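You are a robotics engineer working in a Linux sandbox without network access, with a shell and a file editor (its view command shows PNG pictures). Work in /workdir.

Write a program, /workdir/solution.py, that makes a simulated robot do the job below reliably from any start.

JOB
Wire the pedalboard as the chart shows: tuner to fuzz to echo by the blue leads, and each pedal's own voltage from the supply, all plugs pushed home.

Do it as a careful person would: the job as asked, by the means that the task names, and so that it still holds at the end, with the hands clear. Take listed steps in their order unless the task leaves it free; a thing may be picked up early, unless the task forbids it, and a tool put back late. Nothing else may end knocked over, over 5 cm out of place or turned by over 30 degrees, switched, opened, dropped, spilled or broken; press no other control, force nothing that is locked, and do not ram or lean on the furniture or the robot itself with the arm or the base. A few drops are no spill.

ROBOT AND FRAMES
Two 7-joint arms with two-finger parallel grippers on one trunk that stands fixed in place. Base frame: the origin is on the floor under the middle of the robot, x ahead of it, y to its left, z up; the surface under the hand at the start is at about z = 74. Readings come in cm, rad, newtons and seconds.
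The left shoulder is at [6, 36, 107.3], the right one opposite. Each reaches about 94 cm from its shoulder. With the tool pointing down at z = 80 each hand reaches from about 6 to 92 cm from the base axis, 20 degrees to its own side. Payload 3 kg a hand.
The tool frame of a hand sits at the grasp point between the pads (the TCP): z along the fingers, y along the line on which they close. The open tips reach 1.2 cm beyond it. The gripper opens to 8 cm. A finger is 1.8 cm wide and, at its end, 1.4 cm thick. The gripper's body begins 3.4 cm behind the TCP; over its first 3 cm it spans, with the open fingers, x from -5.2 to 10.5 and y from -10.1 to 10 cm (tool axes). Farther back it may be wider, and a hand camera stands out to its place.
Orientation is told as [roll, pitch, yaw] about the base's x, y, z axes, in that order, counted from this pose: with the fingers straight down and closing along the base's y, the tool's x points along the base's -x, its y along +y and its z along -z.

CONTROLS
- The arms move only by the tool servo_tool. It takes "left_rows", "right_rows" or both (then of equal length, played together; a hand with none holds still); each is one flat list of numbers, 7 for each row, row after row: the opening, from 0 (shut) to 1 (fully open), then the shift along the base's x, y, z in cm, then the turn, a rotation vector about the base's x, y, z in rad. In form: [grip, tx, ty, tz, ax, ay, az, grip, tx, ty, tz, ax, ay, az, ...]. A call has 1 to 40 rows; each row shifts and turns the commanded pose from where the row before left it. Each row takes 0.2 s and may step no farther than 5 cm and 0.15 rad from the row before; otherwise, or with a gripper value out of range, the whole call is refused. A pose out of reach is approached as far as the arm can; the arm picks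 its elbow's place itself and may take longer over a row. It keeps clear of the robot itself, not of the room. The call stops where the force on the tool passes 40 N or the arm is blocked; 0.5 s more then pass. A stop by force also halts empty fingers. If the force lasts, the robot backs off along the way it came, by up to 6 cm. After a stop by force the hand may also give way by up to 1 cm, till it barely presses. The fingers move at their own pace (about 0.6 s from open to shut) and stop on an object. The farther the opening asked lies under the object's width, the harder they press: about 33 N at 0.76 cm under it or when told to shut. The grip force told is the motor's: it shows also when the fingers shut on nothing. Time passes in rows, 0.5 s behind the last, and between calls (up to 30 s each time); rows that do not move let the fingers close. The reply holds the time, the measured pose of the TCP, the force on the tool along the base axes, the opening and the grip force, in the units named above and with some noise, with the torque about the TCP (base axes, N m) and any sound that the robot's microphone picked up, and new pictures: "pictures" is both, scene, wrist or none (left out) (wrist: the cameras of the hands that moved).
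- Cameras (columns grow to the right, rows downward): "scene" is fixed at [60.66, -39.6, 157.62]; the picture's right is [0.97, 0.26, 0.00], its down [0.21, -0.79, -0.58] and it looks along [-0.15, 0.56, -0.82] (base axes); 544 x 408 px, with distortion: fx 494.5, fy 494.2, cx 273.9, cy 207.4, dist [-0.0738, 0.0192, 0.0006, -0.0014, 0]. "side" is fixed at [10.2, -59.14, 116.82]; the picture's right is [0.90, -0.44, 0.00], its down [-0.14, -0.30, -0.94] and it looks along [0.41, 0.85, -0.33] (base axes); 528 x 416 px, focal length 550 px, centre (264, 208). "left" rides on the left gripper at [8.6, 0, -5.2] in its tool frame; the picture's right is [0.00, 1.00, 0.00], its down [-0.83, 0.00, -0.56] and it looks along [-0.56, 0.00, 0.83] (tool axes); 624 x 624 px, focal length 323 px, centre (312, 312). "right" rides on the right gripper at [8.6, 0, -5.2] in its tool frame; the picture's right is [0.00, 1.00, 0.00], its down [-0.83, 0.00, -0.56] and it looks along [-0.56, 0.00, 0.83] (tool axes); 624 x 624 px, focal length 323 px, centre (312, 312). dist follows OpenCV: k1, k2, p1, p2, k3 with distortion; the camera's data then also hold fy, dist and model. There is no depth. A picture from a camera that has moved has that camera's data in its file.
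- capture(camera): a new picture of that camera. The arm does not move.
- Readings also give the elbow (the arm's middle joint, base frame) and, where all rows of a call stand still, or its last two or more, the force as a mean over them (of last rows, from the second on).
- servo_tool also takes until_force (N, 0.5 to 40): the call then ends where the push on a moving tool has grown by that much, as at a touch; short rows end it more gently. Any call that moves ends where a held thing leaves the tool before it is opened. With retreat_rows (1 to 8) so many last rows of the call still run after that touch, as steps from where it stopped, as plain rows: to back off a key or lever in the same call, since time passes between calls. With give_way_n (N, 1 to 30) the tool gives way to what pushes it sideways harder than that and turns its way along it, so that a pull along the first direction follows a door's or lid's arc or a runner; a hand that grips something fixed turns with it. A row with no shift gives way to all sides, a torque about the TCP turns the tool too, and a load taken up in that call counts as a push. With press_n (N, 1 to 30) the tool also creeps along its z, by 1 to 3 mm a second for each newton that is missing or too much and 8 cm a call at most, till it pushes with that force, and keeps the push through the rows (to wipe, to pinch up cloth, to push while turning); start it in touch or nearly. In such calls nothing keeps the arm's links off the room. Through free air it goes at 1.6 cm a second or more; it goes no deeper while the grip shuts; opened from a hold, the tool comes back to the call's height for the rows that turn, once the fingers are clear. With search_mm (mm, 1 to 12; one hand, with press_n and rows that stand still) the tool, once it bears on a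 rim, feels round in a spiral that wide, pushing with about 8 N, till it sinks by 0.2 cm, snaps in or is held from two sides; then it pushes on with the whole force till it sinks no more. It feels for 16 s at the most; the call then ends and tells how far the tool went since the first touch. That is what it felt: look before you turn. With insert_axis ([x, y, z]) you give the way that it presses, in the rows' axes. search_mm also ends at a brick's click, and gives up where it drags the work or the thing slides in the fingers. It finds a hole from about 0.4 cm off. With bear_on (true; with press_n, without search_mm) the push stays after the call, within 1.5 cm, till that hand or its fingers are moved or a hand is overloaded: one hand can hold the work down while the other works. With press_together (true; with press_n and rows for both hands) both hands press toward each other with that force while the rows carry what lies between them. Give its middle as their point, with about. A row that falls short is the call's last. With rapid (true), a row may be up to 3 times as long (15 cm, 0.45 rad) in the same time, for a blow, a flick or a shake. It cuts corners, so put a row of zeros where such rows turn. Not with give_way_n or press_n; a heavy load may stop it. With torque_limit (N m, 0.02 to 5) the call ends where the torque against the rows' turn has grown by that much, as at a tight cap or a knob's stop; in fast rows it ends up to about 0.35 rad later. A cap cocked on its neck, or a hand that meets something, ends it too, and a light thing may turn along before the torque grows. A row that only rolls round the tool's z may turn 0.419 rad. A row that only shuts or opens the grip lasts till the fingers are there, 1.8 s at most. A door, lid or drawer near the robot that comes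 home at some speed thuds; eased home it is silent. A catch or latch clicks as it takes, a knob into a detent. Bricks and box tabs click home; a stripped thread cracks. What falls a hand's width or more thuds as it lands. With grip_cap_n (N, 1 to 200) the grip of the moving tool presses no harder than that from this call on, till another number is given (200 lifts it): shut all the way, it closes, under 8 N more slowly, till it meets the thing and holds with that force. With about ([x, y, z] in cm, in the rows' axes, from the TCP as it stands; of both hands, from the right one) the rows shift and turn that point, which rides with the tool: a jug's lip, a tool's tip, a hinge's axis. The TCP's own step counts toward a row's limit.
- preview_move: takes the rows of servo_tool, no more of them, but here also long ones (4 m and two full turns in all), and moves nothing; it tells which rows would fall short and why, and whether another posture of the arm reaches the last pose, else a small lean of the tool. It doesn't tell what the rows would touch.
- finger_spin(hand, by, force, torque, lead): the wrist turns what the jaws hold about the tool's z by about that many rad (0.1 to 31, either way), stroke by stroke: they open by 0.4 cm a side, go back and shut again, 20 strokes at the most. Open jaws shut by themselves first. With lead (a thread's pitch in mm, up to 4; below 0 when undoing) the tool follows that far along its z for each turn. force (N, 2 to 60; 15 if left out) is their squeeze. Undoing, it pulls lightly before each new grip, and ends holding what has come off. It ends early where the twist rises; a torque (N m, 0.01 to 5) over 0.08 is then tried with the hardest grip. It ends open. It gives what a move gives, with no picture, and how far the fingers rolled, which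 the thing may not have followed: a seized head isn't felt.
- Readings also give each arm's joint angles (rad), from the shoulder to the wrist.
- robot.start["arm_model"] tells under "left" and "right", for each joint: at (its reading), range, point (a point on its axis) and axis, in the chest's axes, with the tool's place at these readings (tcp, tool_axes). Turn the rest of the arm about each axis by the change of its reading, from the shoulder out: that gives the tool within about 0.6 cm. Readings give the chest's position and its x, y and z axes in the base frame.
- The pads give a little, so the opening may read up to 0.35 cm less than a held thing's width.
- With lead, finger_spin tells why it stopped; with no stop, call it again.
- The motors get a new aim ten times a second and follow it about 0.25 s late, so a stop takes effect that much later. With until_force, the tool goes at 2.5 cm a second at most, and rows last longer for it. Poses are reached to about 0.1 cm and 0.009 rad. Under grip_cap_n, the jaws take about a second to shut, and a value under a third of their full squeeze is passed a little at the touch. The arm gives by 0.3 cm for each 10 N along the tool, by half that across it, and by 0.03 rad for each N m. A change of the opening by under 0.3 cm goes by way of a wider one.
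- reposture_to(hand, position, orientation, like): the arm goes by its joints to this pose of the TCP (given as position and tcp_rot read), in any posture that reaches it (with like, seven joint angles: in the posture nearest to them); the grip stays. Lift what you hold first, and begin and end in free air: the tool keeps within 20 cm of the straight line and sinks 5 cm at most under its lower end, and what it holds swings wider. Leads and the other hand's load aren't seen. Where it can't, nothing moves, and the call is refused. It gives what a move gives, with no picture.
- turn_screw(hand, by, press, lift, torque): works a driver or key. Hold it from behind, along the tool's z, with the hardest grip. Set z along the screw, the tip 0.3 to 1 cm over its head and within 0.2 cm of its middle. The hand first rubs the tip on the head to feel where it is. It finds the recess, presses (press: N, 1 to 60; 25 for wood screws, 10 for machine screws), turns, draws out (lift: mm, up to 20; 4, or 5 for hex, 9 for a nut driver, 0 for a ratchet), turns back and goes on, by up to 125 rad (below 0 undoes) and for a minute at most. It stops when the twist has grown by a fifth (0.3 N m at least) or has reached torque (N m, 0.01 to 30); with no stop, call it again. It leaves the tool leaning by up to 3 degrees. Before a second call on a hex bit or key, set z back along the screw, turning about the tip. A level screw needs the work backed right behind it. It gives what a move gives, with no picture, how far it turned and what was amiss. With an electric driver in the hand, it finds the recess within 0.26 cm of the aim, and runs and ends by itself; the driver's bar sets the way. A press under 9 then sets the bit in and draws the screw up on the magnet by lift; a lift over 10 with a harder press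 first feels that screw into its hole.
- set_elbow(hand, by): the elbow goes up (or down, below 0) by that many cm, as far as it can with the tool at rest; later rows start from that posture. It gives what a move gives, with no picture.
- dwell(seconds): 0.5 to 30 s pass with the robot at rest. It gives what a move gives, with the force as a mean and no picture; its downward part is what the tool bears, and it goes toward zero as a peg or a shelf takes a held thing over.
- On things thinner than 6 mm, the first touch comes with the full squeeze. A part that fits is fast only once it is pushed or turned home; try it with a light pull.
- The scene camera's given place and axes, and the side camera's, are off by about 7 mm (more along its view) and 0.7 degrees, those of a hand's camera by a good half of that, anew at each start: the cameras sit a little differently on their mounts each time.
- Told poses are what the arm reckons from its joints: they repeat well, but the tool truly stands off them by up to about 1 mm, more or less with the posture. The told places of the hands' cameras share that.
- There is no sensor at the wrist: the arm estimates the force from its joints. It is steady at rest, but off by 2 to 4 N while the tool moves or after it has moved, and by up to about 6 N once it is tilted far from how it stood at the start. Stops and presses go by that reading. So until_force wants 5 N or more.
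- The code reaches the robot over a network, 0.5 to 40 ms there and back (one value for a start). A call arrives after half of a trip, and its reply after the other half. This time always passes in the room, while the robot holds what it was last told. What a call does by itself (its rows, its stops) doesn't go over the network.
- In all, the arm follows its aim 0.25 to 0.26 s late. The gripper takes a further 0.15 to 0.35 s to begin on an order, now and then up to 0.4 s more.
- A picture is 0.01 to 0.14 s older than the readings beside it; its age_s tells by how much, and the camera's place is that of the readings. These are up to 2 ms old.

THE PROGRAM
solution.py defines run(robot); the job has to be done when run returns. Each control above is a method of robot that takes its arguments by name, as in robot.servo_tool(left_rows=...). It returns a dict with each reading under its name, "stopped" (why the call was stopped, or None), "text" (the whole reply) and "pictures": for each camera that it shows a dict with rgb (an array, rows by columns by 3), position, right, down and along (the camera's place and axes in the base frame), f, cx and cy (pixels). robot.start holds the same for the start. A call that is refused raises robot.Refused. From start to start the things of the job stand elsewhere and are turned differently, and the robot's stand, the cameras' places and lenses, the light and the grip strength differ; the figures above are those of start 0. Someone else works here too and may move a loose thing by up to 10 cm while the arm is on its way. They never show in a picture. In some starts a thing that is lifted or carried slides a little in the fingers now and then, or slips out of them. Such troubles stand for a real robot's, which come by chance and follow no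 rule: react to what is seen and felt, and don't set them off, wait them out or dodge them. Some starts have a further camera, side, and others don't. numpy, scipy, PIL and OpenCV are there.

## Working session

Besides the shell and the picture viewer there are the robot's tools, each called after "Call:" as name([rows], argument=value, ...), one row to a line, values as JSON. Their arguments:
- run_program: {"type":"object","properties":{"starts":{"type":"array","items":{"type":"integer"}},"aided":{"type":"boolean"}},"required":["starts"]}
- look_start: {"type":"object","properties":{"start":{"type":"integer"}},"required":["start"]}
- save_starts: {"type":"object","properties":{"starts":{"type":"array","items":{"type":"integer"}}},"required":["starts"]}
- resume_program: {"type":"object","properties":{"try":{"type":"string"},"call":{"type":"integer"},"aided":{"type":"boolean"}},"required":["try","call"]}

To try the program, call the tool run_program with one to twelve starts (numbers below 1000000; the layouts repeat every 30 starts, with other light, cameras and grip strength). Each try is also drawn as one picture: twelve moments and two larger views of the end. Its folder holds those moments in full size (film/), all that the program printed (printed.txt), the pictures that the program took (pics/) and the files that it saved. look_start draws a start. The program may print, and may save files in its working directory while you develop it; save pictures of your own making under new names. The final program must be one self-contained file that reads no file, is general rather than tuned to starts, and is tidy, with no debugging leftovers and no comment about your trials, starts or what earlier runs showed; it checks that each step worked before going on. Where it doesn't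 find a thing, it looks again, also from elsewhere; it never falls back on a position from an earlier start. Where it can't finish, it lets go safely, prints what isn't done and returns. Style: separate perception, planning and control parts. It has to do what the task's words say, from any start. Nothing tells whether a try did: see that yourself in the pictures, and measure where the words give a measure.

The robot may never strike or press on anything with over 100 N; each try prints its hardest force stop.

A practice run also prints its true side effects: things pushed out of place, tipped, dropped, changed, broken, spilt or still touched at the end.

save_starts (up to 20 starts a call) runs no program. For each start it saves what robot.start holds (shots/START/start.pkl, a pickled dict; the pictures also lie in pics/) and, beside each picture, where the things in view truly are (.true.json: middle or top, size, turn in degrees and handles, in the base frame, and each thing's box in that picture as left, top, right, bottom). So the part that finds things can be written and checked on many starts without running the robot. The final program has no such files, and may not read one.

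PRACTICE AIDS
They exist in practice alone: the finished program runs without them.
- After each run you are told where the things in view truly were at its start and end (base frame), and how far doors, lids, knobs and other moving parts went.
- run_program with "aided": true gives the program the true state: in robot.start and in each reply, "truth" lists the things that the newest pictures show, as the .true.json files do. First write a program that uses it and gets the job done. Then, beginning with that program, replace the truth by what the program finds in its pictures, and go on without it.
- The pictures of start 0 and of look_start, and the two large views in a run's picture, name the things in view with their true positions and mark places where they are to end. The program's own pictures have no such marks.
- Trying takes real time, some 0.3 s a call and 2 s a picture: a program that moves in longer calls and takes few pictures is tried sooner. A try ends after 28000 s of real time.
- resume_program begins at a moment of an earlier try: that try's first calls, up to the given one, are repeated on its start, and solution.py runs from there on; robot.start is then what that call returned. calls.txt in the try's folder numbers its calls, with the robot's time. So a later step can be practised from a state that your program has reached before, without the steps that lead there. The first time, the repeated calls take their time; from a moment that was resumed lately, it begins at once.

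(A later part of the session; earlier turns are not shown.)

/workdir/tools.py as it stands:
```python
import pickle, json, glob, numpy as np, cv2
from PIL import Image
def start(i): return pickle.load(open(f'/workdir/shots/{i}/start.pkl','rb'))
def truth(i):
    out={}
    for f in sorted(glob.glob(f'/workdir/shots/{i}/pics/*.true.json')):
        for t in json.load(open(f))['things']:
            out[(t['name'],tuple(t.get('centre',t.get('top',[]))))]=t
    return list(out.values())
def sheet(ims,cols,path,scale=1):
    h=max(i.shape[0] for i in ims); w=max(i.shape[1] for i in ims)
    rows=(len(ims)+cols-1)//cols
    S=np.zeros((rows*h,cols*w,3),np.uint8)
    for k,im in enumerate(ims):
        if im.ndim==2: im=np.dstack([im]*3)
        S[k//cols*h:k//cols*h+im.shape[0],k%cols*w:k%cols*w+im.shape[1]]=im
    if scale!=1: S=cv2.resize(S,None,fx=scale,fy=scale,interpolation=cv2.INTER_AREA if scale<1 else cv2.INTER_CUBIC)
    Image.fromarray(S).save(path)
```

View /workdir/tmp/r0.png

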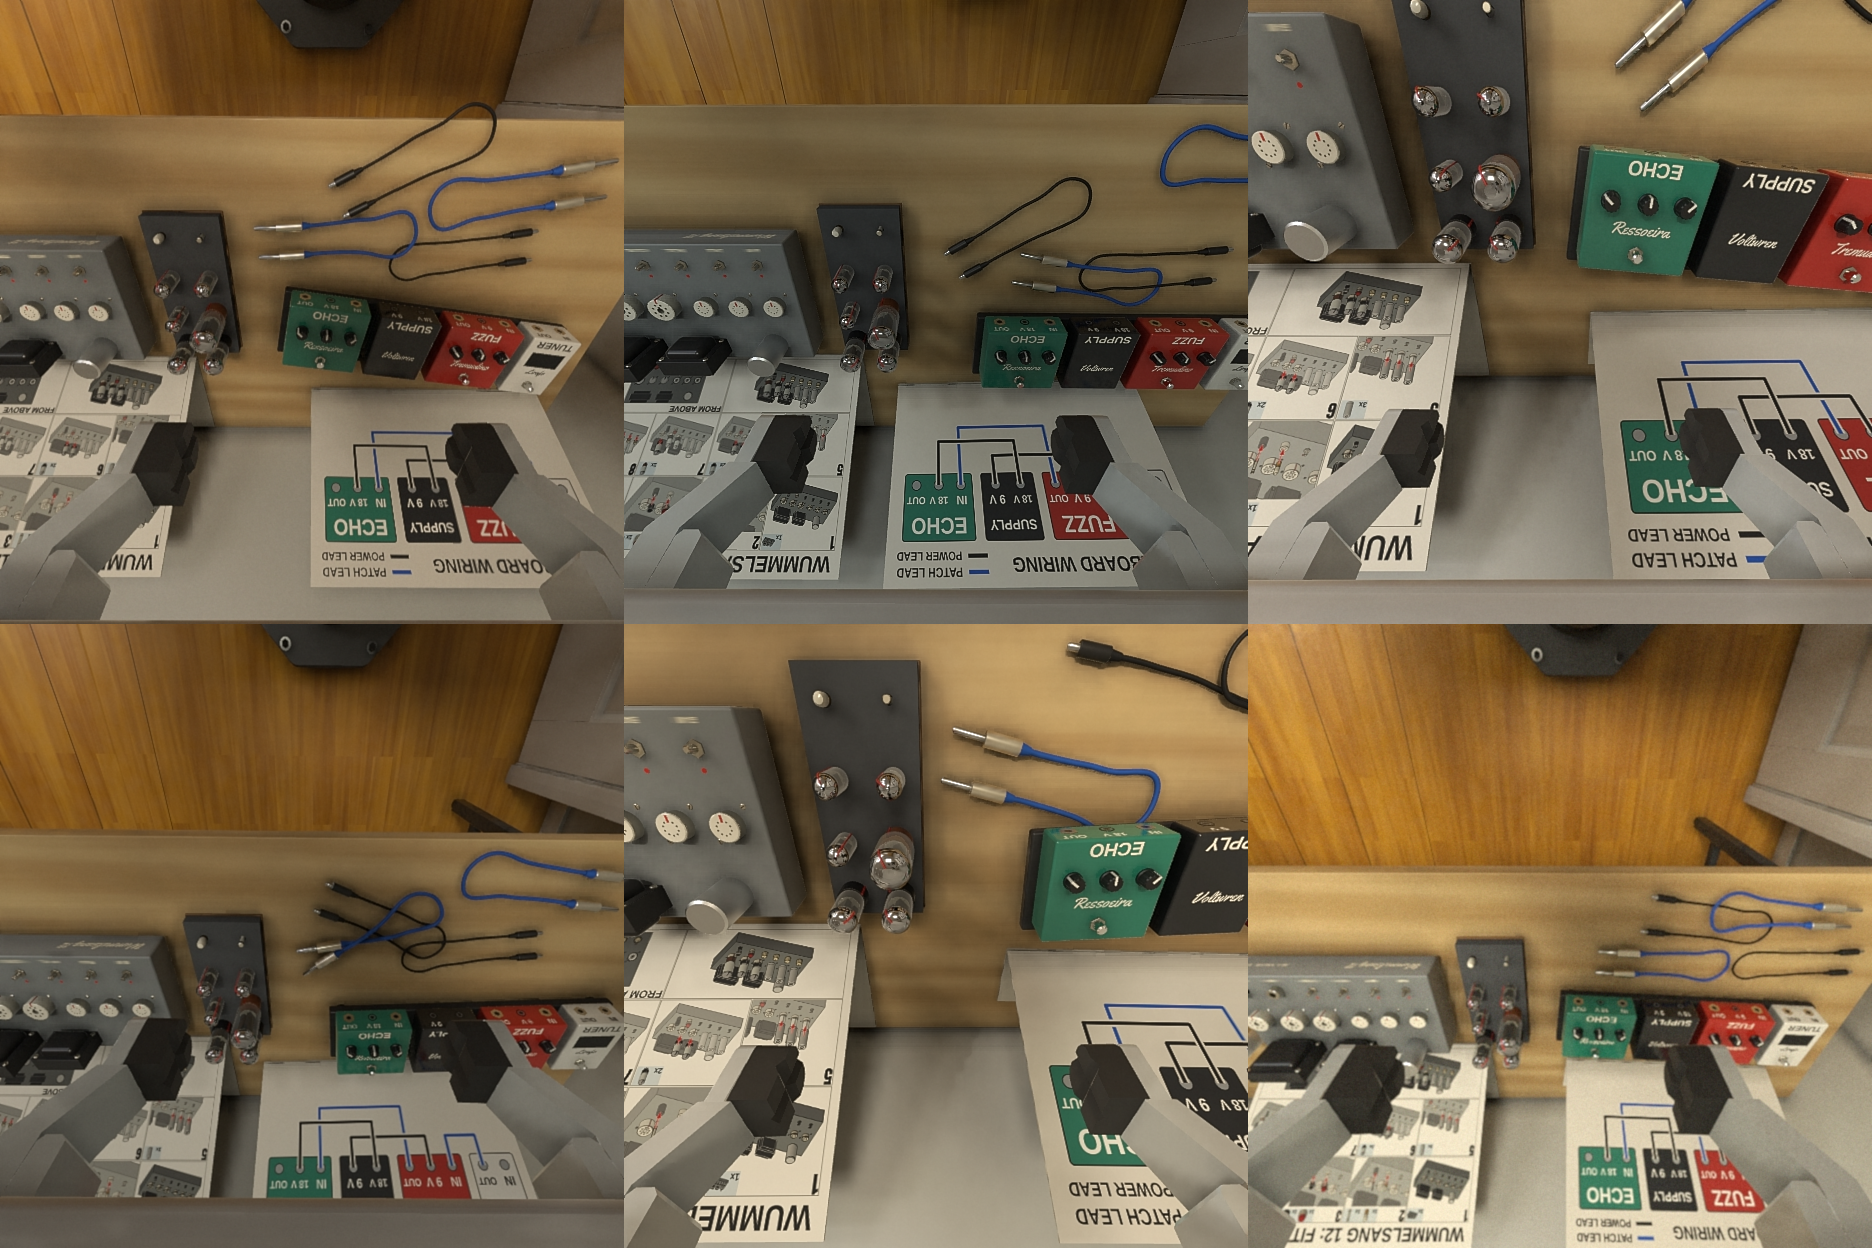

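View /workdir/tmp/s0.png

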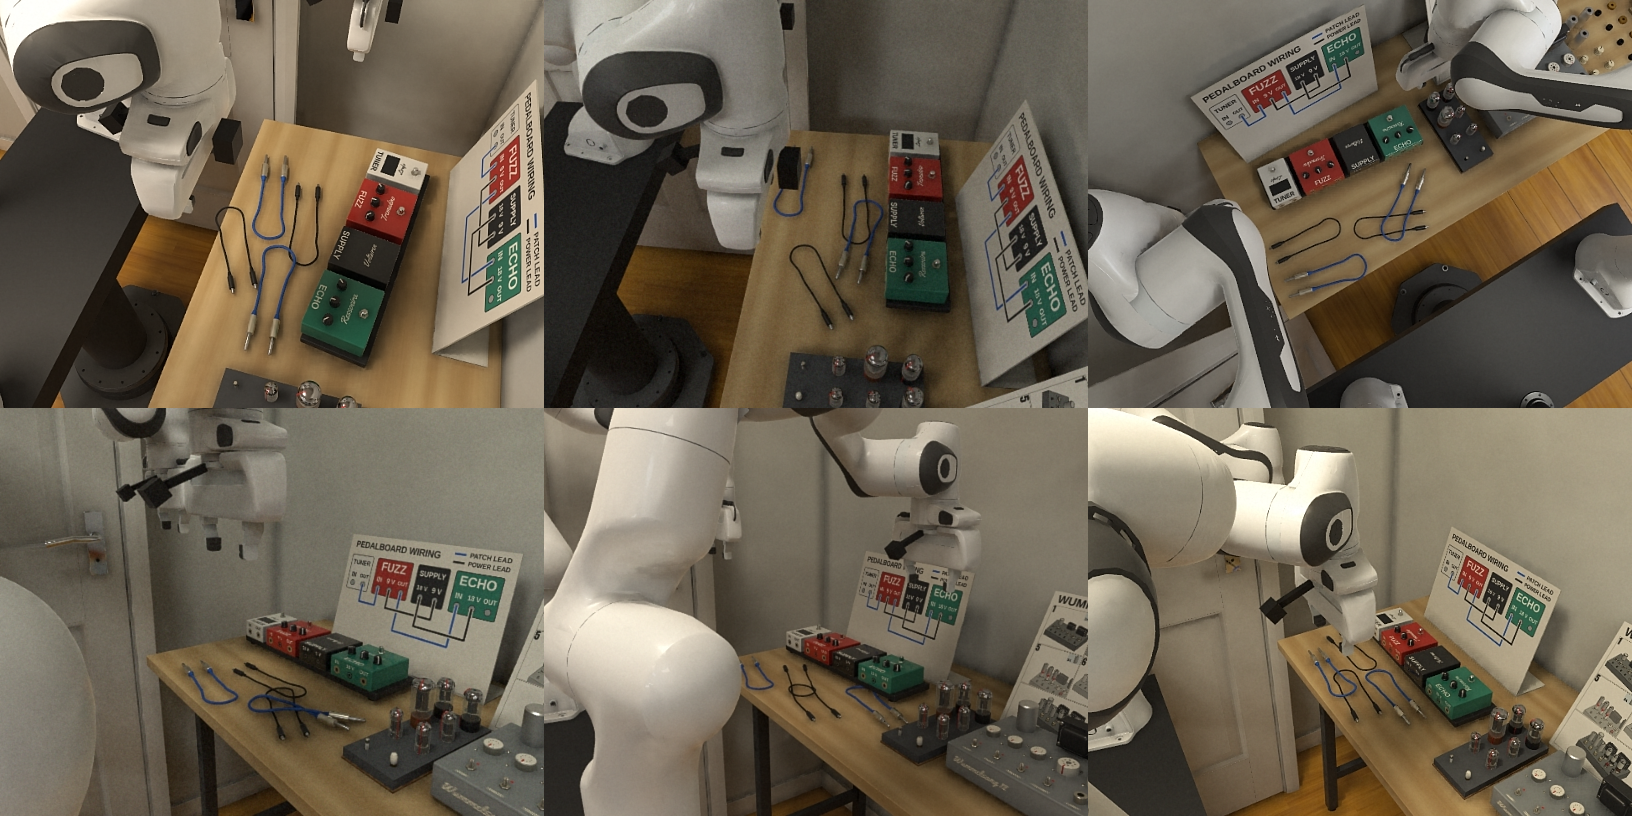

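```bash
cd /workdir && python3 -c "
from tools import *
for i in (1,2,20):
    for t in truth(i): print(i,t)
"
```

```text
1 {'name': 'blue patch lead', 'centre': [49.8, 21.6, 74.3], 'corners': [[47.4, 16.1, 74.3], [52.3, 16.1, 74.3], [52.3, 29.2, 74.7], [48.1, 29.4, 74.7]], 'top_z': 74.7, 'box': [158, 242, 202, 266]}
1 {'name': 'patch plug', 'centre': [48.3, 33.0, 74.7], 'size': [1.4, 1.4, 7.2], 'yaw': -3.0, 'tilt': 90, 'foot_top_z': [74.0, 75.4], 'box': [147, 236, 160, 247]}
1 {'name': 'patch plug', 'centre': [52.5, 32.8, 74.7], 'size': [1.4, 1.4, 7.2], 'yaw': -3.0, 'tilt': 90, 'foot_top_z': [74.0, 75.4], 'box': [163, 233, 177, 244]}
1 {'name': 'blue patch lead', 'centre': [66.4, 14.3, 74.4], 'corners': [[67.1, 6.4, 74.7], [69.3, 19.6, 74.3], [64.5, 20.1, 74.3], [63.0, 7.0, 74.8]], 'top_z': 74.8, 'box': [237, 241, 279, 260]}
1 {'name': 'patch plug', 'centre': [66.4, 2.8, 74.7], 'size': [1.4, 1.4, 7.2], 'yaw': 170.0, 'tilt': 90, 'foot_top_z': [74.0, 75.4], 'box': [278, 257, 295, 271]}
1 {'name': 'patch plug', 'centre': [62.3, 3.5, 74.7], 'size': [1.4, 1.4, 7.2], 'yaw': 168.0, 'tilt': 88, 'foot_top_z': [73.9, 75.5], 'box': [261, 259, 277, 274]}
1 {'name': 'black power lead', 'centre': [64.3, 16.1, 74.4], 'corners': [[62.7, 9.9, 74.2], [66.8, 10.0, 74.2], [66.0, 24.2, 74.7], [61.3, 24.1, 74.5]], 'top_z': 74.7, 'box': [218, 237, 271, 261]}
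1 {'name': 'power plug', 'centre': [61.1, 26.3, 74.5], 'size': [1.1, 1.1, 4.4], 'yaw': 6.0, 'tilt': 90, 'foot_top_z': [74.0, 75.1], 'box': [208, 236, 220, 243]}
1 {'name': 'power plug', 'centre': [65.8, 26.4, 74.6], 'size': [1.1, 1.1, 4.4], 'yaw': 6.0, 'tilt': 86, 'foot_top_z': [73.9, 75.3], 'box': [224, 233, 235, 239]}
1 {'name': 'black power lead', 'centre': [57.0, 1.2, 74.3], 'corners': [[59.4, -6.7, 74.5], [63.0, -4.5, 74.5], [55.4, 7.6, 74.2], [52.0, 5.4, 74.2]], 'top_z': 74.5, 'box': [221, 269, 293, 288]}
1 {'name': 'power plug', 'centre': [64.1, -6.4, 74.5], 'size': [1.1, 1.1, 4.4], 'yaw': -148.0, 'tilt': 90, 'foot_top_z': [74.0, 75.1], 'box': [293, 277, 315, 285]}
1 {'name': 'power plug', 'centre': [60.6, -8.6, 74.5], 'size': [1.1, 1.1, 4.4], 'yaw': -148.0, 'tilt': 90, 'foot_top_z': [74.0, 75.1], 'box': [285, 285, 308, 292]}
1 {'name': 'door lever', 'centre': [33.9, 55.1, 102.1], 'handles': [[30.8, 47.3, 102.2]], 'moves': 'turns', 'axis': [0.0, -1.0, 0.0], 'pivot': [37.8, 53.1, 102.0], 'now': -0.0, 'shut_open': [0.0, 40.0], 'box': [30, 117, 84, 134]}
1 {'name': 'small valve', 'centre': [63.4, -18.4, 78.2], 'size': [2.1, 2.1, 5.8], 'yaw': -30.0, 'tilt': 0, 'foot_top_z': [75.3, 81.1], 'box': [336, 270, 348, 298]}
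1 {'name': 'rectifier valve', 'centre': [69.2, -18.4, 79.4], 'size': [3.6, 3.6, 9.6], 'yaw': -65.0, 'tilt': 0, 'foot_top_z': [74.6, 84.2], 'box': [356, 246, 377, 292]}
1 {'name': 'fuse', 'centre': [57.5, -18.4, 76.0], 'size': [0.6, 0.6, 3.2], 'yaw': -90.0, 'tilt': 0, 'foot_top_z': [74.4, 77.6], 'box': [315, 295, 319, 305]}
2 {'name': 'blue patch lead', 'centre': [38.5, 25.1, 74.3], 'corners': [[40.1, 19.2, 74.3], [42.3, 32.2, 74.7], [38.2, 33.1, 74.7], [35.3, 20.0, 74.3]], 'top_z': 74.7, 'box': [137, 270, 182, 310]}
2 {'name': 'patch plug', 'centre': [39.0, 36.6, 74.7], 'size': [1.4, 1.4, 7.2], 'yaw': -13.0, 'tilt': 90, 'foot_top_z': [74.0, 75.4], 'box': [136, 258, 145, 275]}
2 {'name': 'patch plug', 'centre': [43.1, 35.7, 74.7], 'size': [1.4, 1.4, 7.2], 'yaw': -13.0, 'tilt': 90, 'foot_top_z': [74.0, 75.4], 'box': [159, 256, 169, 273]}
2 {'name': 'blue patch lead', 'centre': [43.5, 5.1, 74.7], 'corners': [[46.4, -2.5, 74.7], [49.7, 0.2, 74.7], [41.7, 10.9, 74.7], [38.1, 7.6, 74.7]], 'top_z': 75.0, 'box': [190, 316, 294, 355]}
2 {'name': 'patch plug', 'centre': [52.0, -2.6, 74.7], 'size': [1.4, 1.4, 7.2], 'yaw': -141.0, 'tilt': 90, 'foot_top_z': [74.0, 75.4], 'box': [294, 334, 350, 350]}
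2 {'name': 'patch plug', 'centre': [48.7, -5.3, 74.7], 'size': [1.4, 1.4, 7.2], 'yaw': -141.0, 'tilt': 90, 'foot_top_z': [74.0, 75.4], 'box': [282, 348, 341, 366]}
2 {'name': 'black power lead', 'centre': [50.1, 26.6, 74.3], 'corners': [[51.7, 20.3, 74.2], [52.8, 34.5, 74.5], [48.6, 34.8, 74.5], [47.7, 20.6, 74.2]], 'top_z': 74.5, 'box': [194, 258, 246, 293]}
2 {'name': 'power plug', 'centre': [48.8, 37.0, 74.5], 'size': [1.1, 1.1, 4.4], 'yaw': -4.0, 'tilt': 90, 'foot_top_z': [74.0, 75.1], 'box': [187, 253, 196, 263]}
2 {'name': 'power plug', 'centre': [53.0, 36.7, 74.5], 'size': [1.1, 1.1, 4.4], 'yaw': -4.0, 'tilt': 90, 'foot_top_z': [74.0, 75.1], 'box': [208, 250, 218, 260]}
2 {'name': 'black power lead', 'centre': [43.6, 10.2, 74.3], 'corners': [[42.6, 2.0, 74.5], [47.8, 15.2, 74.2], [44.1, 16.7, 74.2], [38.7, 3.5, 74.5]], 'top_z': 74.5, 'box': [203, 300, 243, 345]}
2 {'name': 'power plug', 'centre': [41.8, -0.1, 74.5], 'size': [1.1, 1.1, 4.4], 'yaw': 158.0, 'tilt': 90, 'foot_top_z': [74.0, 75.1], 'box': [238, 343, 248, 364]}
2 {'name': 'power plug', 'centre': [37.9, 1.5, 74.5], 'size': [1.1, 1.1, 4.4], 'yaw': 158.0, 'tilt': 90, 'foot_top_z': [74.0, 75.1], 'box': [205, 344, 214, 366]}
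2 {'name': 'rectifier valve', 'centre': [59.2, -18.4, 79.4], 'size': [3.6, 3.6, 9.6], 'yaw': -65.0, 'tilt': 0, 'foot_top_z': [74.6, 84.2], 'box': [441, 307, 479, 384]}
2 {'name': 'power valve', 'centre': [65.0, -18.4, 78.7], 'size': [3.1, 3.1, 8.2], 'yaw': -50.0, 'tilt': 0, 'foot_top_z': [74.6, 82.8], 'box': [479, 309, 511, 371]}
2 {'name': 'power valve', 'centre': [65.0, -23.6, 78.7], 'size': [3.1, 3.1, 8.2], 'yaw': -145.0, 'tilt': 0, 'foot_top_z': [74.6, 82.8], 'box': [515, 329, 528, 393]}
2 {'name': 'small valve', 'centre': [53.4, -18.4, 78.2], 'size': [2.1, 2.1, 5.8], 'yaw': -30.0, 'tilt': 0, 'foot_top_z': [75.3, 81.1], 'box': [406, 348, 429, 397]}
20 {'name': 'blue patch lead', 'centre': [44.1, 29.5, 74.3], 'corners': [[45.7, 23.7, 74.3], [47.7, 36.7, 74.7], [43.6, 37.5, 74.7], [40.9, 24.4, 74.3]], 'top_z': 74.7, 'box': [171, 229, 204, 264]}
20 {'name': 'patch plug', 'centre': [44.3, 41.0, 74.7], 'size': [1.4, 1.4, 7.2], 'yaw': -12.0, 'tilt': 90, 'foot_top_z': [74.0, 75.4], 'box': [176, 217, 182, 231]}
20 {'name': 'patch plug', 'centre': [48.4, 40.2, 74.7], 'size': [1.4, 1.4, 7.2], 'yaw': -12.0, 'tilt': 90, 'foot_top_z': [74.0, 75.4], 'box': [194, 216, 200, 230]}
20 {'name': 'blue patch lead', 'centre': [52.6, 18.1, 74.5], 'corners': [[52.5, 10.3, 74.7], [55.8, 10.8, 74.7], [53.4, 24.0, 74.7], [48.7, 22.9, 74.3]], 'top_z': 74.7, 'box': [216, 250, 268, 286]}
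20 {'name': 'patch plug', 'centre': [56.5, 7.3, 74.7], 'size': [1.4, 1.4, 7.2], 'yaw': -169.0, 'tilt': 90, 'foot_top_z': [73.9, 75.5], 'box': [268, 279, 292, 301]}
20 {'name': 'patch plug', 'centre': [53.3, 6.8, 74.7], 'size': [1.4, 1.4, 7.2], 'yaw': -166.0, 'tilt': 90, 'foot_top_z': [73.9, 75.5], 'box': [251, 284, 277, 306]}
20 {'name': 'black power lead', 'centre': [55.3, 27.8, 74.3], 'corners': [[53.7, 21.5, 74.2], [57.8, 21.8, 74.2], [56.8, 36.0, 74.5], [52.6, 35.7, 74.5]], 'top_z': 74.5, 'box': [219, 226, 262, 260]}
20 {'name': 'power plug', 'centre': [52.5, 37.9, 74.5], 'size': [1.1, 1.1, 4.4], 'yaw': 4.0, 'tilt': 90, 'foot_top_z': [74.0, 75.1], 'box': [213, 221, 221, 230]}
20 {'name': 'power plug', 'centre': [56.7, 38.2, 74.5], 'size': [1.1, 1.1, 4.4], 'yaw': 4.0, 'tilt': 90, 'foot_top_z': [74.0, 75.1], 'box': [230, 218, 238, 226]}
20 {'name': 'black power lead', 'centre': [45.9, 4.9, 74.3], 'corners': [[47.0, -3.4, 74.5], [48.7, 10.8, 74.2], [44.7, 11.2, 74.2], [42.8, -2.9, 74.5]], 'top_z': 74.5, 'box': [207, 288, 248, 340]}
20 {'name': 'power plug', 'centre': [46.7, -5.6, 74.5], 'size': [1.1, 1.1, 4.4], 'yaw': 173.0, 'tilt': 90, 'foot_top_z': [74.0, 75.1], 'box': [245, 336, 255, 358]}
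20 {'name': 'power plug', 'centre': [42.6, -5.1, 74.5], 'size': [1.1, 1.1, 4.4], 'yaw': 173.0, 'tilt': 90, 'foot_top_z': [74.0, 75.1], 'box': [218, 340, 227, 362]}
20 {'name': 'rectifier valve', 'centre': [64.2, -13.4, 79.4], 'size': [3.6, 3.6, 9.6], 'yaw': -65.0, 'tilt': 0, 'foot_top_z': [74.6, 84.2], 'box': [369, 297, 398, 354]}
20 {'name': 'wiring chart', 'centre': [85.2, 5.8, 87.7], 'size': [42.0, 9.5, 27.5], 'yaw': -89.0, 'tilt': 0, 'foot_top_z': [74.0, 101.5], 'box': [345, 119, 528, 342]}
20 {'name': 'power valve', 'centre': [70.0, -13.4, 78.7], 'size': [3.1, 3.1, 8.2], 'yaw': -50.0, 'tilt': 0, 'foot_top_z': [74.6, 82.8], 'box': [403, 298, 429, 346]}
20 {'name': 'small valve', 'centre': [58.4, -13.4, 78.2], 'size': [2.1, 2.1, 5.8], 'yaw': -30.0, 'tilt': 0, 'foot_top_z': [75.3, 81.1], 'box': [337, 327, 354, 361]}
```

```bash
cd /workdir && python3 -c "
from tools import *
ims=[]
for i in range(30):
    d=start(i)
    im=d['pictures']['side']['rgb'].copy()
    cv2.putText(im,str(i),(5,30),0,1,(255,255,0),2)
    ims.append(im)
sheet(ims[:16],4,'tmp/a.png',0.9)
sheet(ims[16:],4,'tmp/b.png',0.9)
"
```

```text
(no output)
```

View /workdir/tmp/a.png

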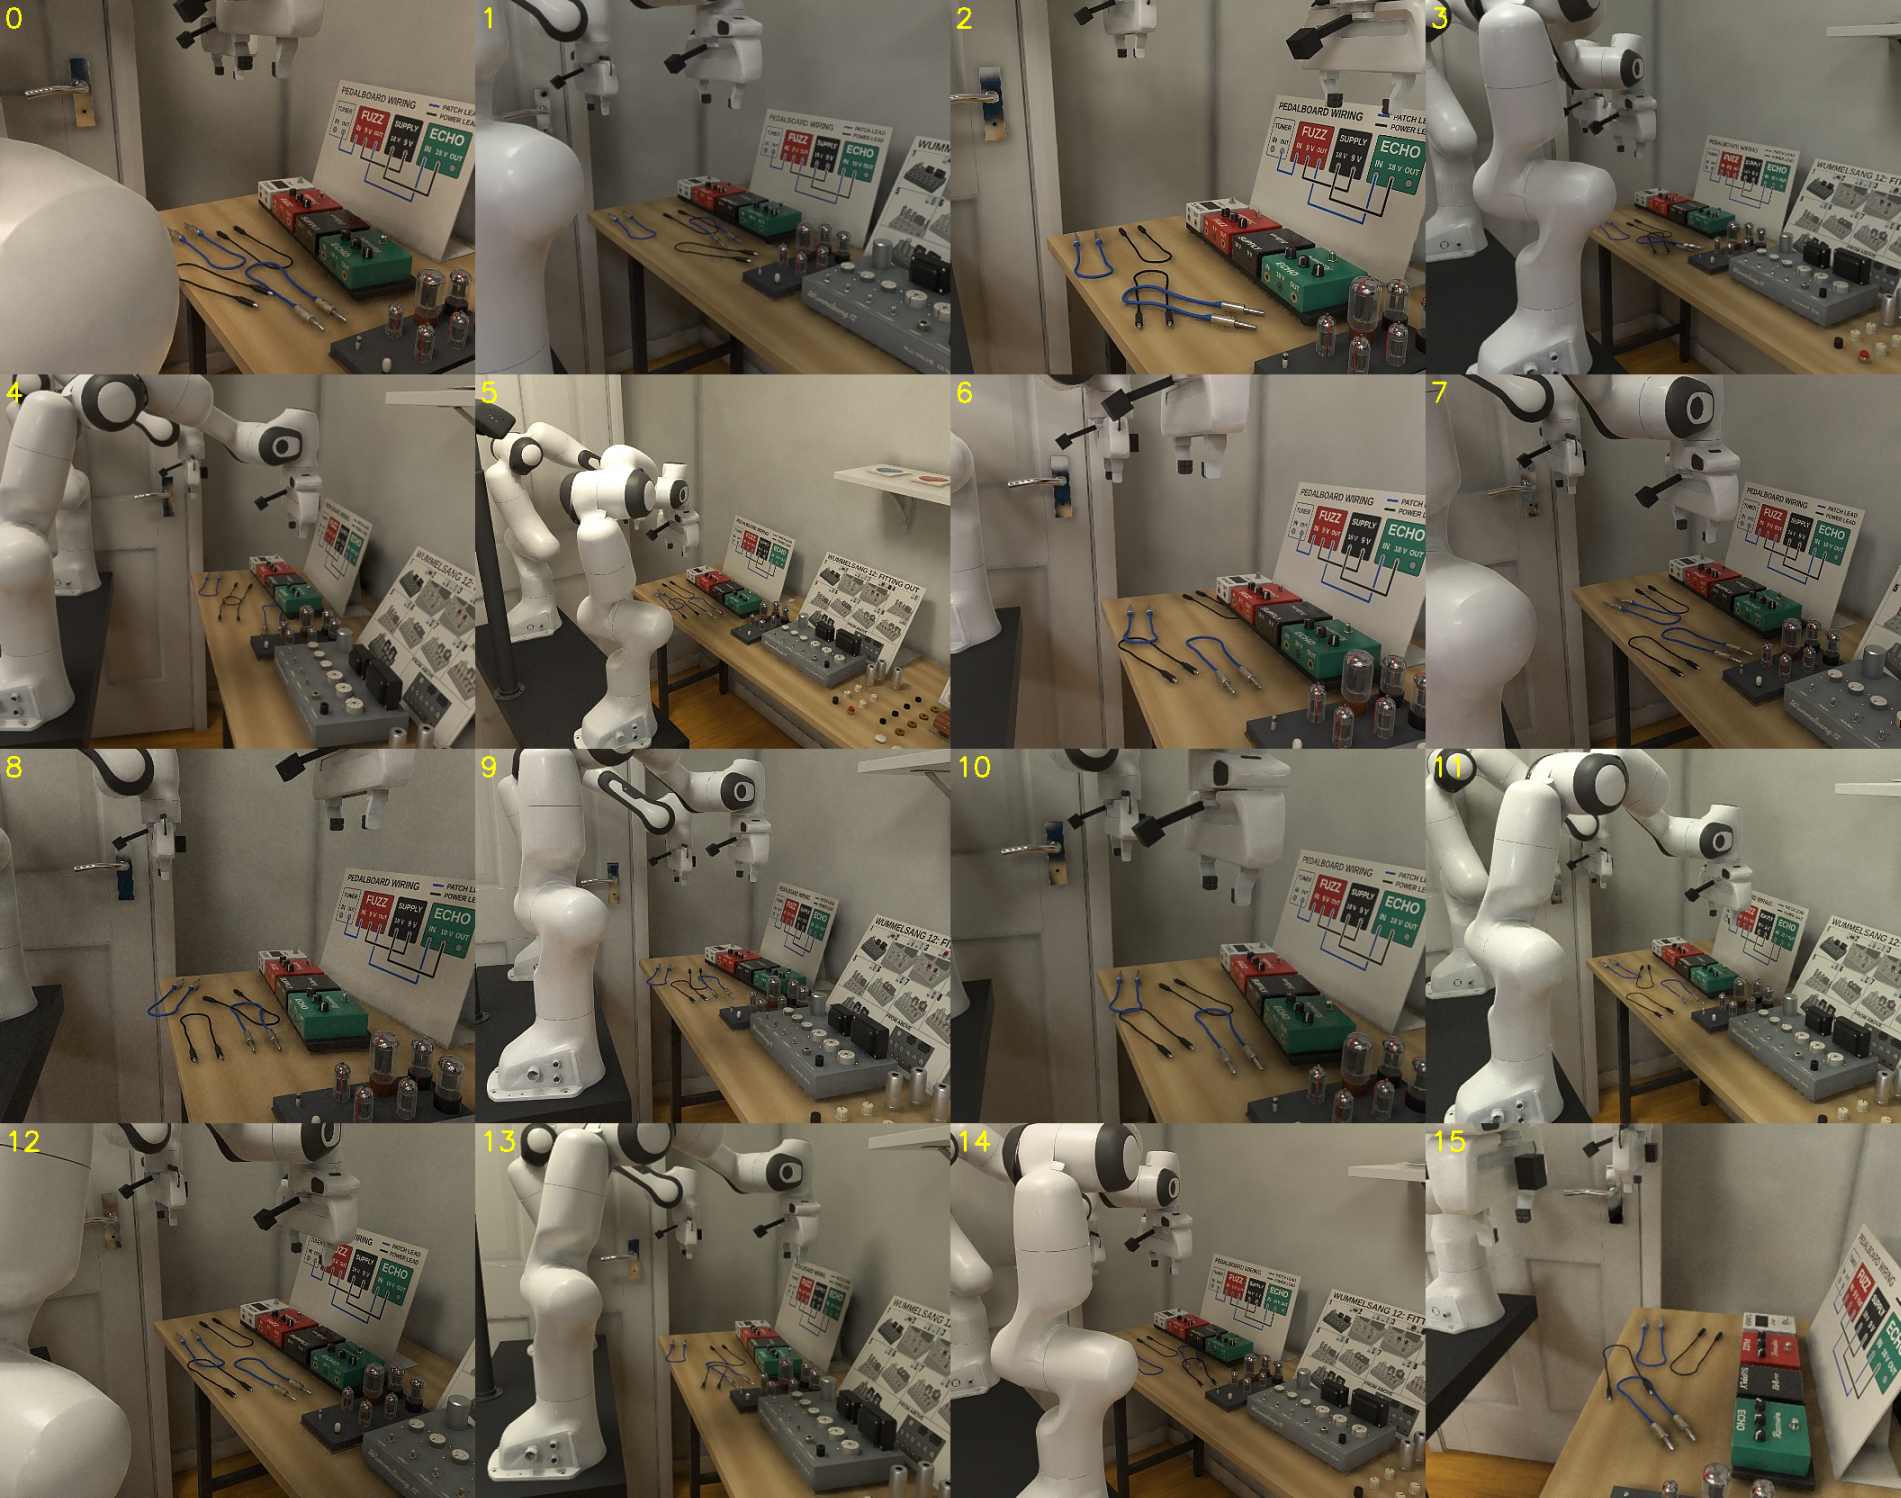

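View /workdir/tmp/b.png

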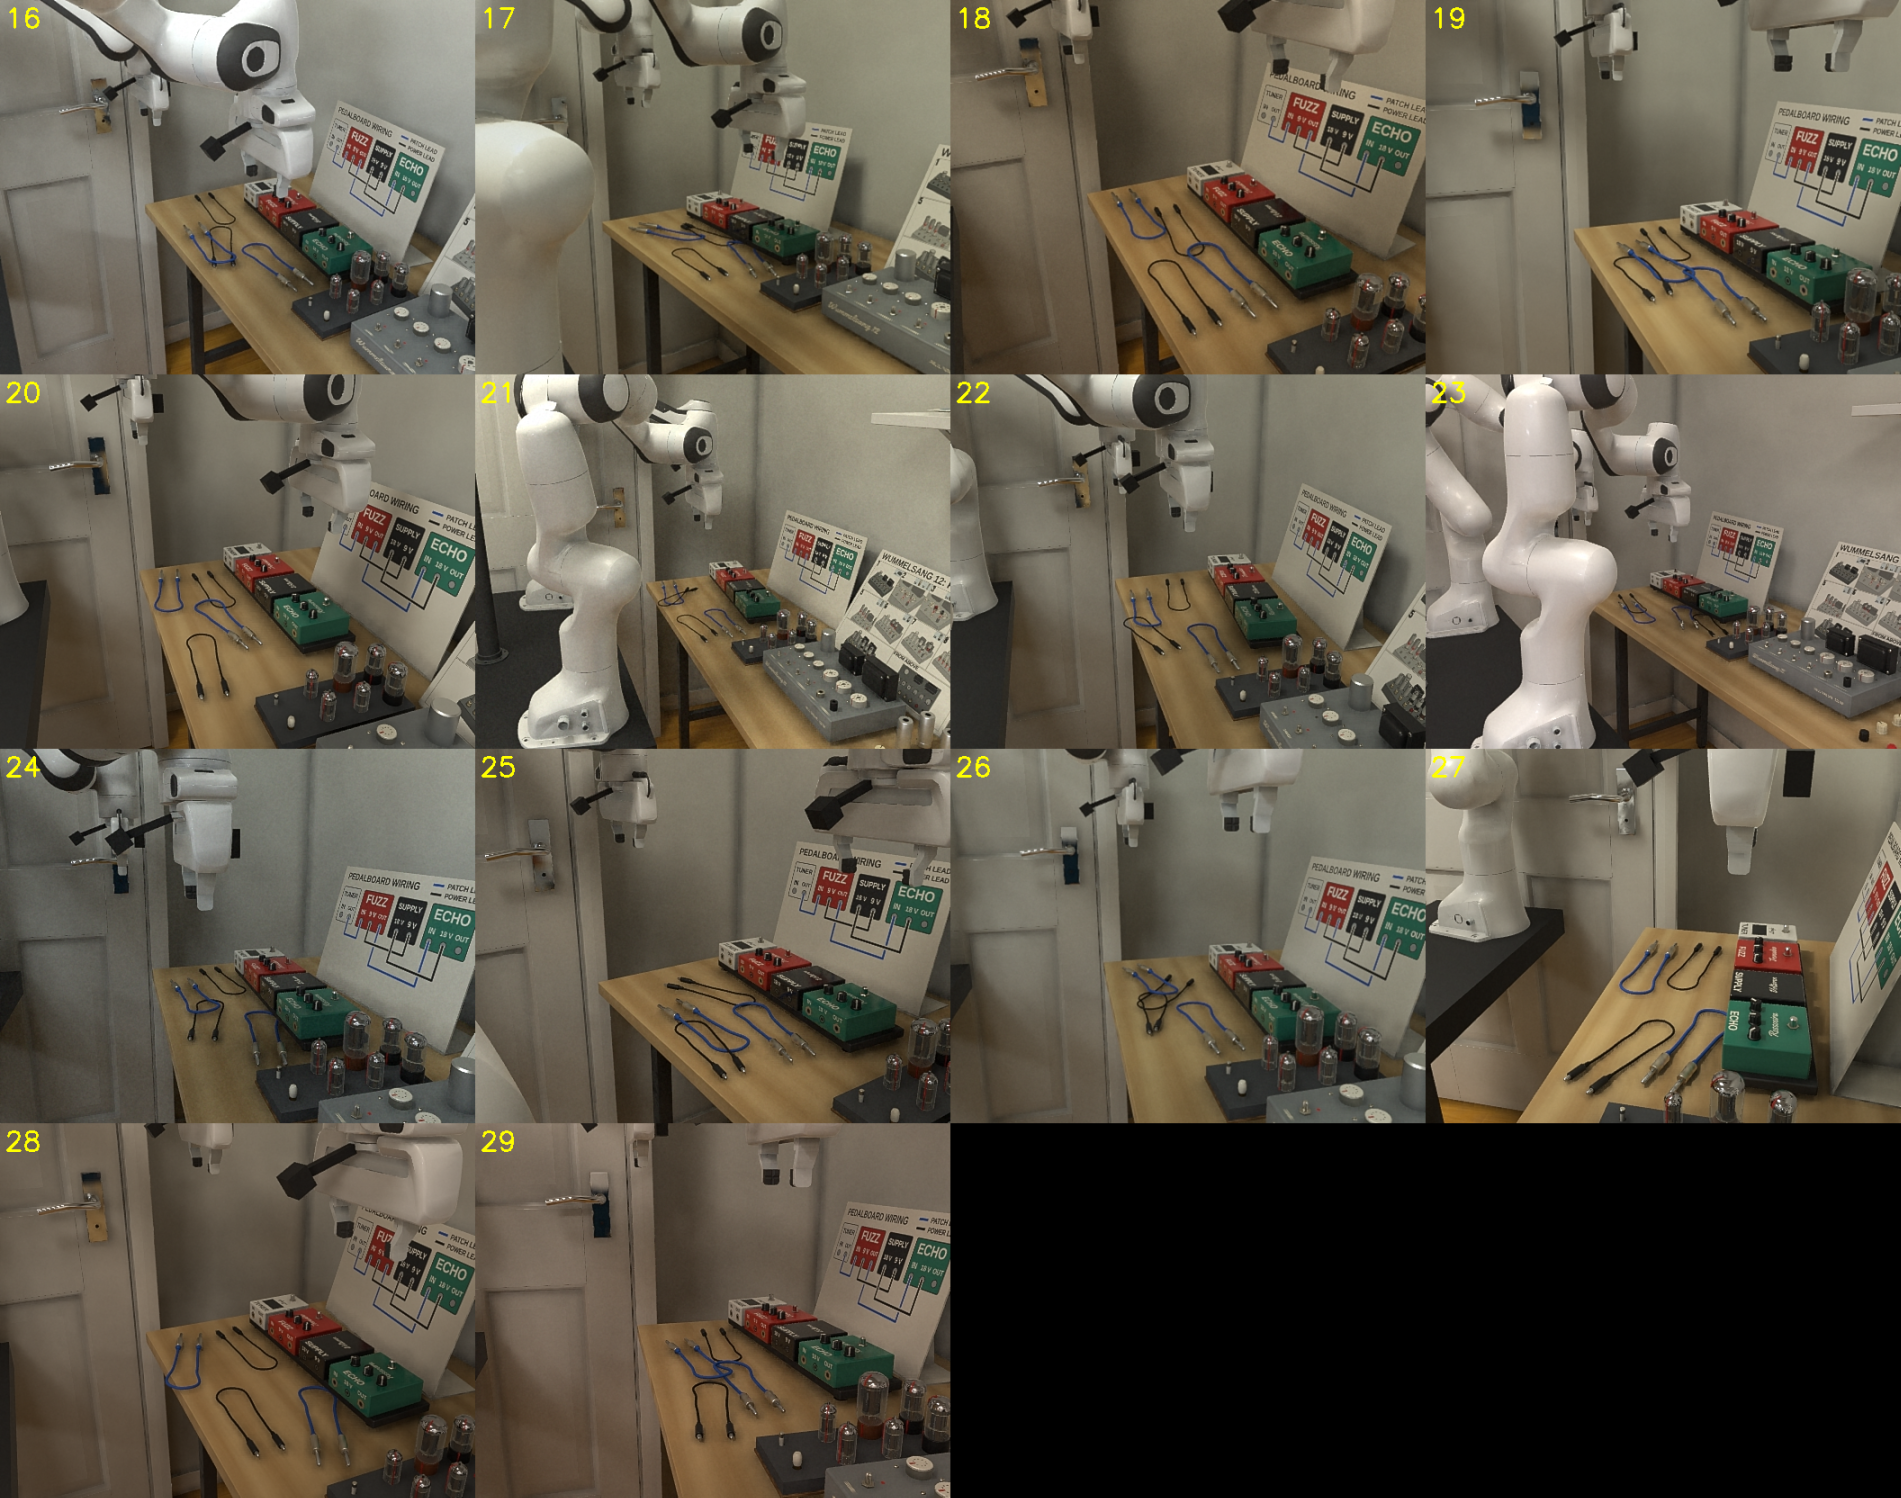

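```bash
cd /workdir && cat > plot_layouts.py <<'E'
from tools import *
ims=[]
for i in range(30):
    T=truth(i); im=np.full((300,380,3),255,np.uint8)
    P=lambda x,y:(int((52-y)*5),int((88-x)*5))
    for t in T:
        n=t['name']
        if 'corners' in t:
            cv2.polylines(im,[np.array([P(*c[:2]) for c in t['corners']])],True,(170,170,255) if 'blue' in n else (180,180,180),1)
        elif 'plug' in n:
            a=np.radians(t['yaw']+90); c=np.array(t['centre'][:2]); d=np.array([np.cos(a),np.sin(a)])*t['size'][2]/2
            col=(0,0,255) if 'patch' in n else (0,0,0)
            cv2.line(im,P(*(c-d)),P(*(c+d)),col,int(t['size'][0]*4)); cv2.circle(im,P(*(c+d)),3,(255,0,0),-1)
            if t['centre'][2]>74.8 or abs(t['tilt']-90)>3: cv2.putText(im,f"{t['centre'][2]:.1f}/{t['tilt']}",P(*c),0,0.4,(255,0,255),1)
        elif 'size' in t:
            cv2.polylines(im,[np.int32([P(*p) for p in cv2.boxPoints((t['centre'][:2],t['size'][:2],t['yaw']))])],True,(0,150,0),1)
        elif 'lever' in n:
            cv2.circle(im,P(*t['handles'][0][:2]),4,(200,100,0),-1)
    cv2.putText(im,str(i),(5,20),0,0.7,(0,0,0),2); cv2.rectangle(im,(0,0),(379,299),(0,0,0),1)
    ims.append(im)
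    print(i,len([t for t in T if 'plug' in t['name']]),[t['pivot'] for t in T if 'lever' in t['name']],[t['centre'] for t in T if t['name']=='rectifier valve'])
sheet(ims,5,'tmp/a.png')
E
python3 plot_layouts.py
```

```text
0 8 [[27.8, 53.1, 102.0]] []
1 8 [[37.8, 53.1, 102.0]] [[69.2, -18.4, 79.4]]
2 8 [] [[59.2, -18.4, 79.4]]
3 8 [[37.8, 58.1, 102.0]] []
4 8 [[37.8, 53.1, 102.0]] [[69.2, -18.4, 79.4]]
5 8 [[42.8, 58.1, 102.0]] []
6 8 [[27.8, 58.1, 102.0]] [[59.2, -13.4, 79.4]]
7 8 [[37.8, 53.1, 102.0]] []
8 8 [[32.8, 58.1, 102.0]] [[64.2, -13.4, 79.4]]
9 8 [[27.8, 53.1, 102.0]] [[59.2, -18.4, 79.4]]
10 8 [[32.8, 58.1, 102.0]] [[64.2, -13.4, 79.4]]
11 8 [[37.8, 53.1, 102.0]] [[69.2, -18.4, 79.4]]
12 8 [[37.8, 63.1, 102.0]] [[69.2, -8.4, 79.4]]
13 8 [[27.8, 53.1, 102.0]] [[59.2, -18.4, 79.4]]
14 8 [[37.8, 58.1, 102.0]] [[69.2, -13.4, 79.4]]
15 8 [[37.8, 58.1, 102.0]] []
16 8 [[47.8, 53.1, 102.0]] []
17 8 [] [[69.2, -18.4, 79.4]]
18 8 [[37.8, 53.1, 102.0]] [[69.2, -18.4, 79.4]]
19 8 [[42.8, 53.1, 102.0]] [[74.2, -18.4, 79.4]]
20 8 [] [[64.2, -13.4, 79.4]]
21 8 [[27.8, 53.1, 102.0]] [[59.2, -18.4, 79.4]]
22 8 [[37.8, 53.1, 102.0]] [[69.2, -18.4, 79.4]]
23 8 [[37.8, 53.1, 102.0]] []
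24 8 [[42.8, 53.1, 102.0]] []
25 8 [[37.8, 53.1, 102.0]] [[69.2, -18.4, 79.4]]
26 8 [[42.8, 53.1, 102.0]] [[74.2, -18.4, 79.4]]
27 8 [[32.8, 53.1, 102.0]] [[64.2, -18.4, 79.4]]
28 8 [[37.8, 53.1, 102.0]] [[69.2, -18.4, 79.4]]
29 8 [[42.8, 58.1, 102.0]] [[74.2, -13.4, 79.4]]
```

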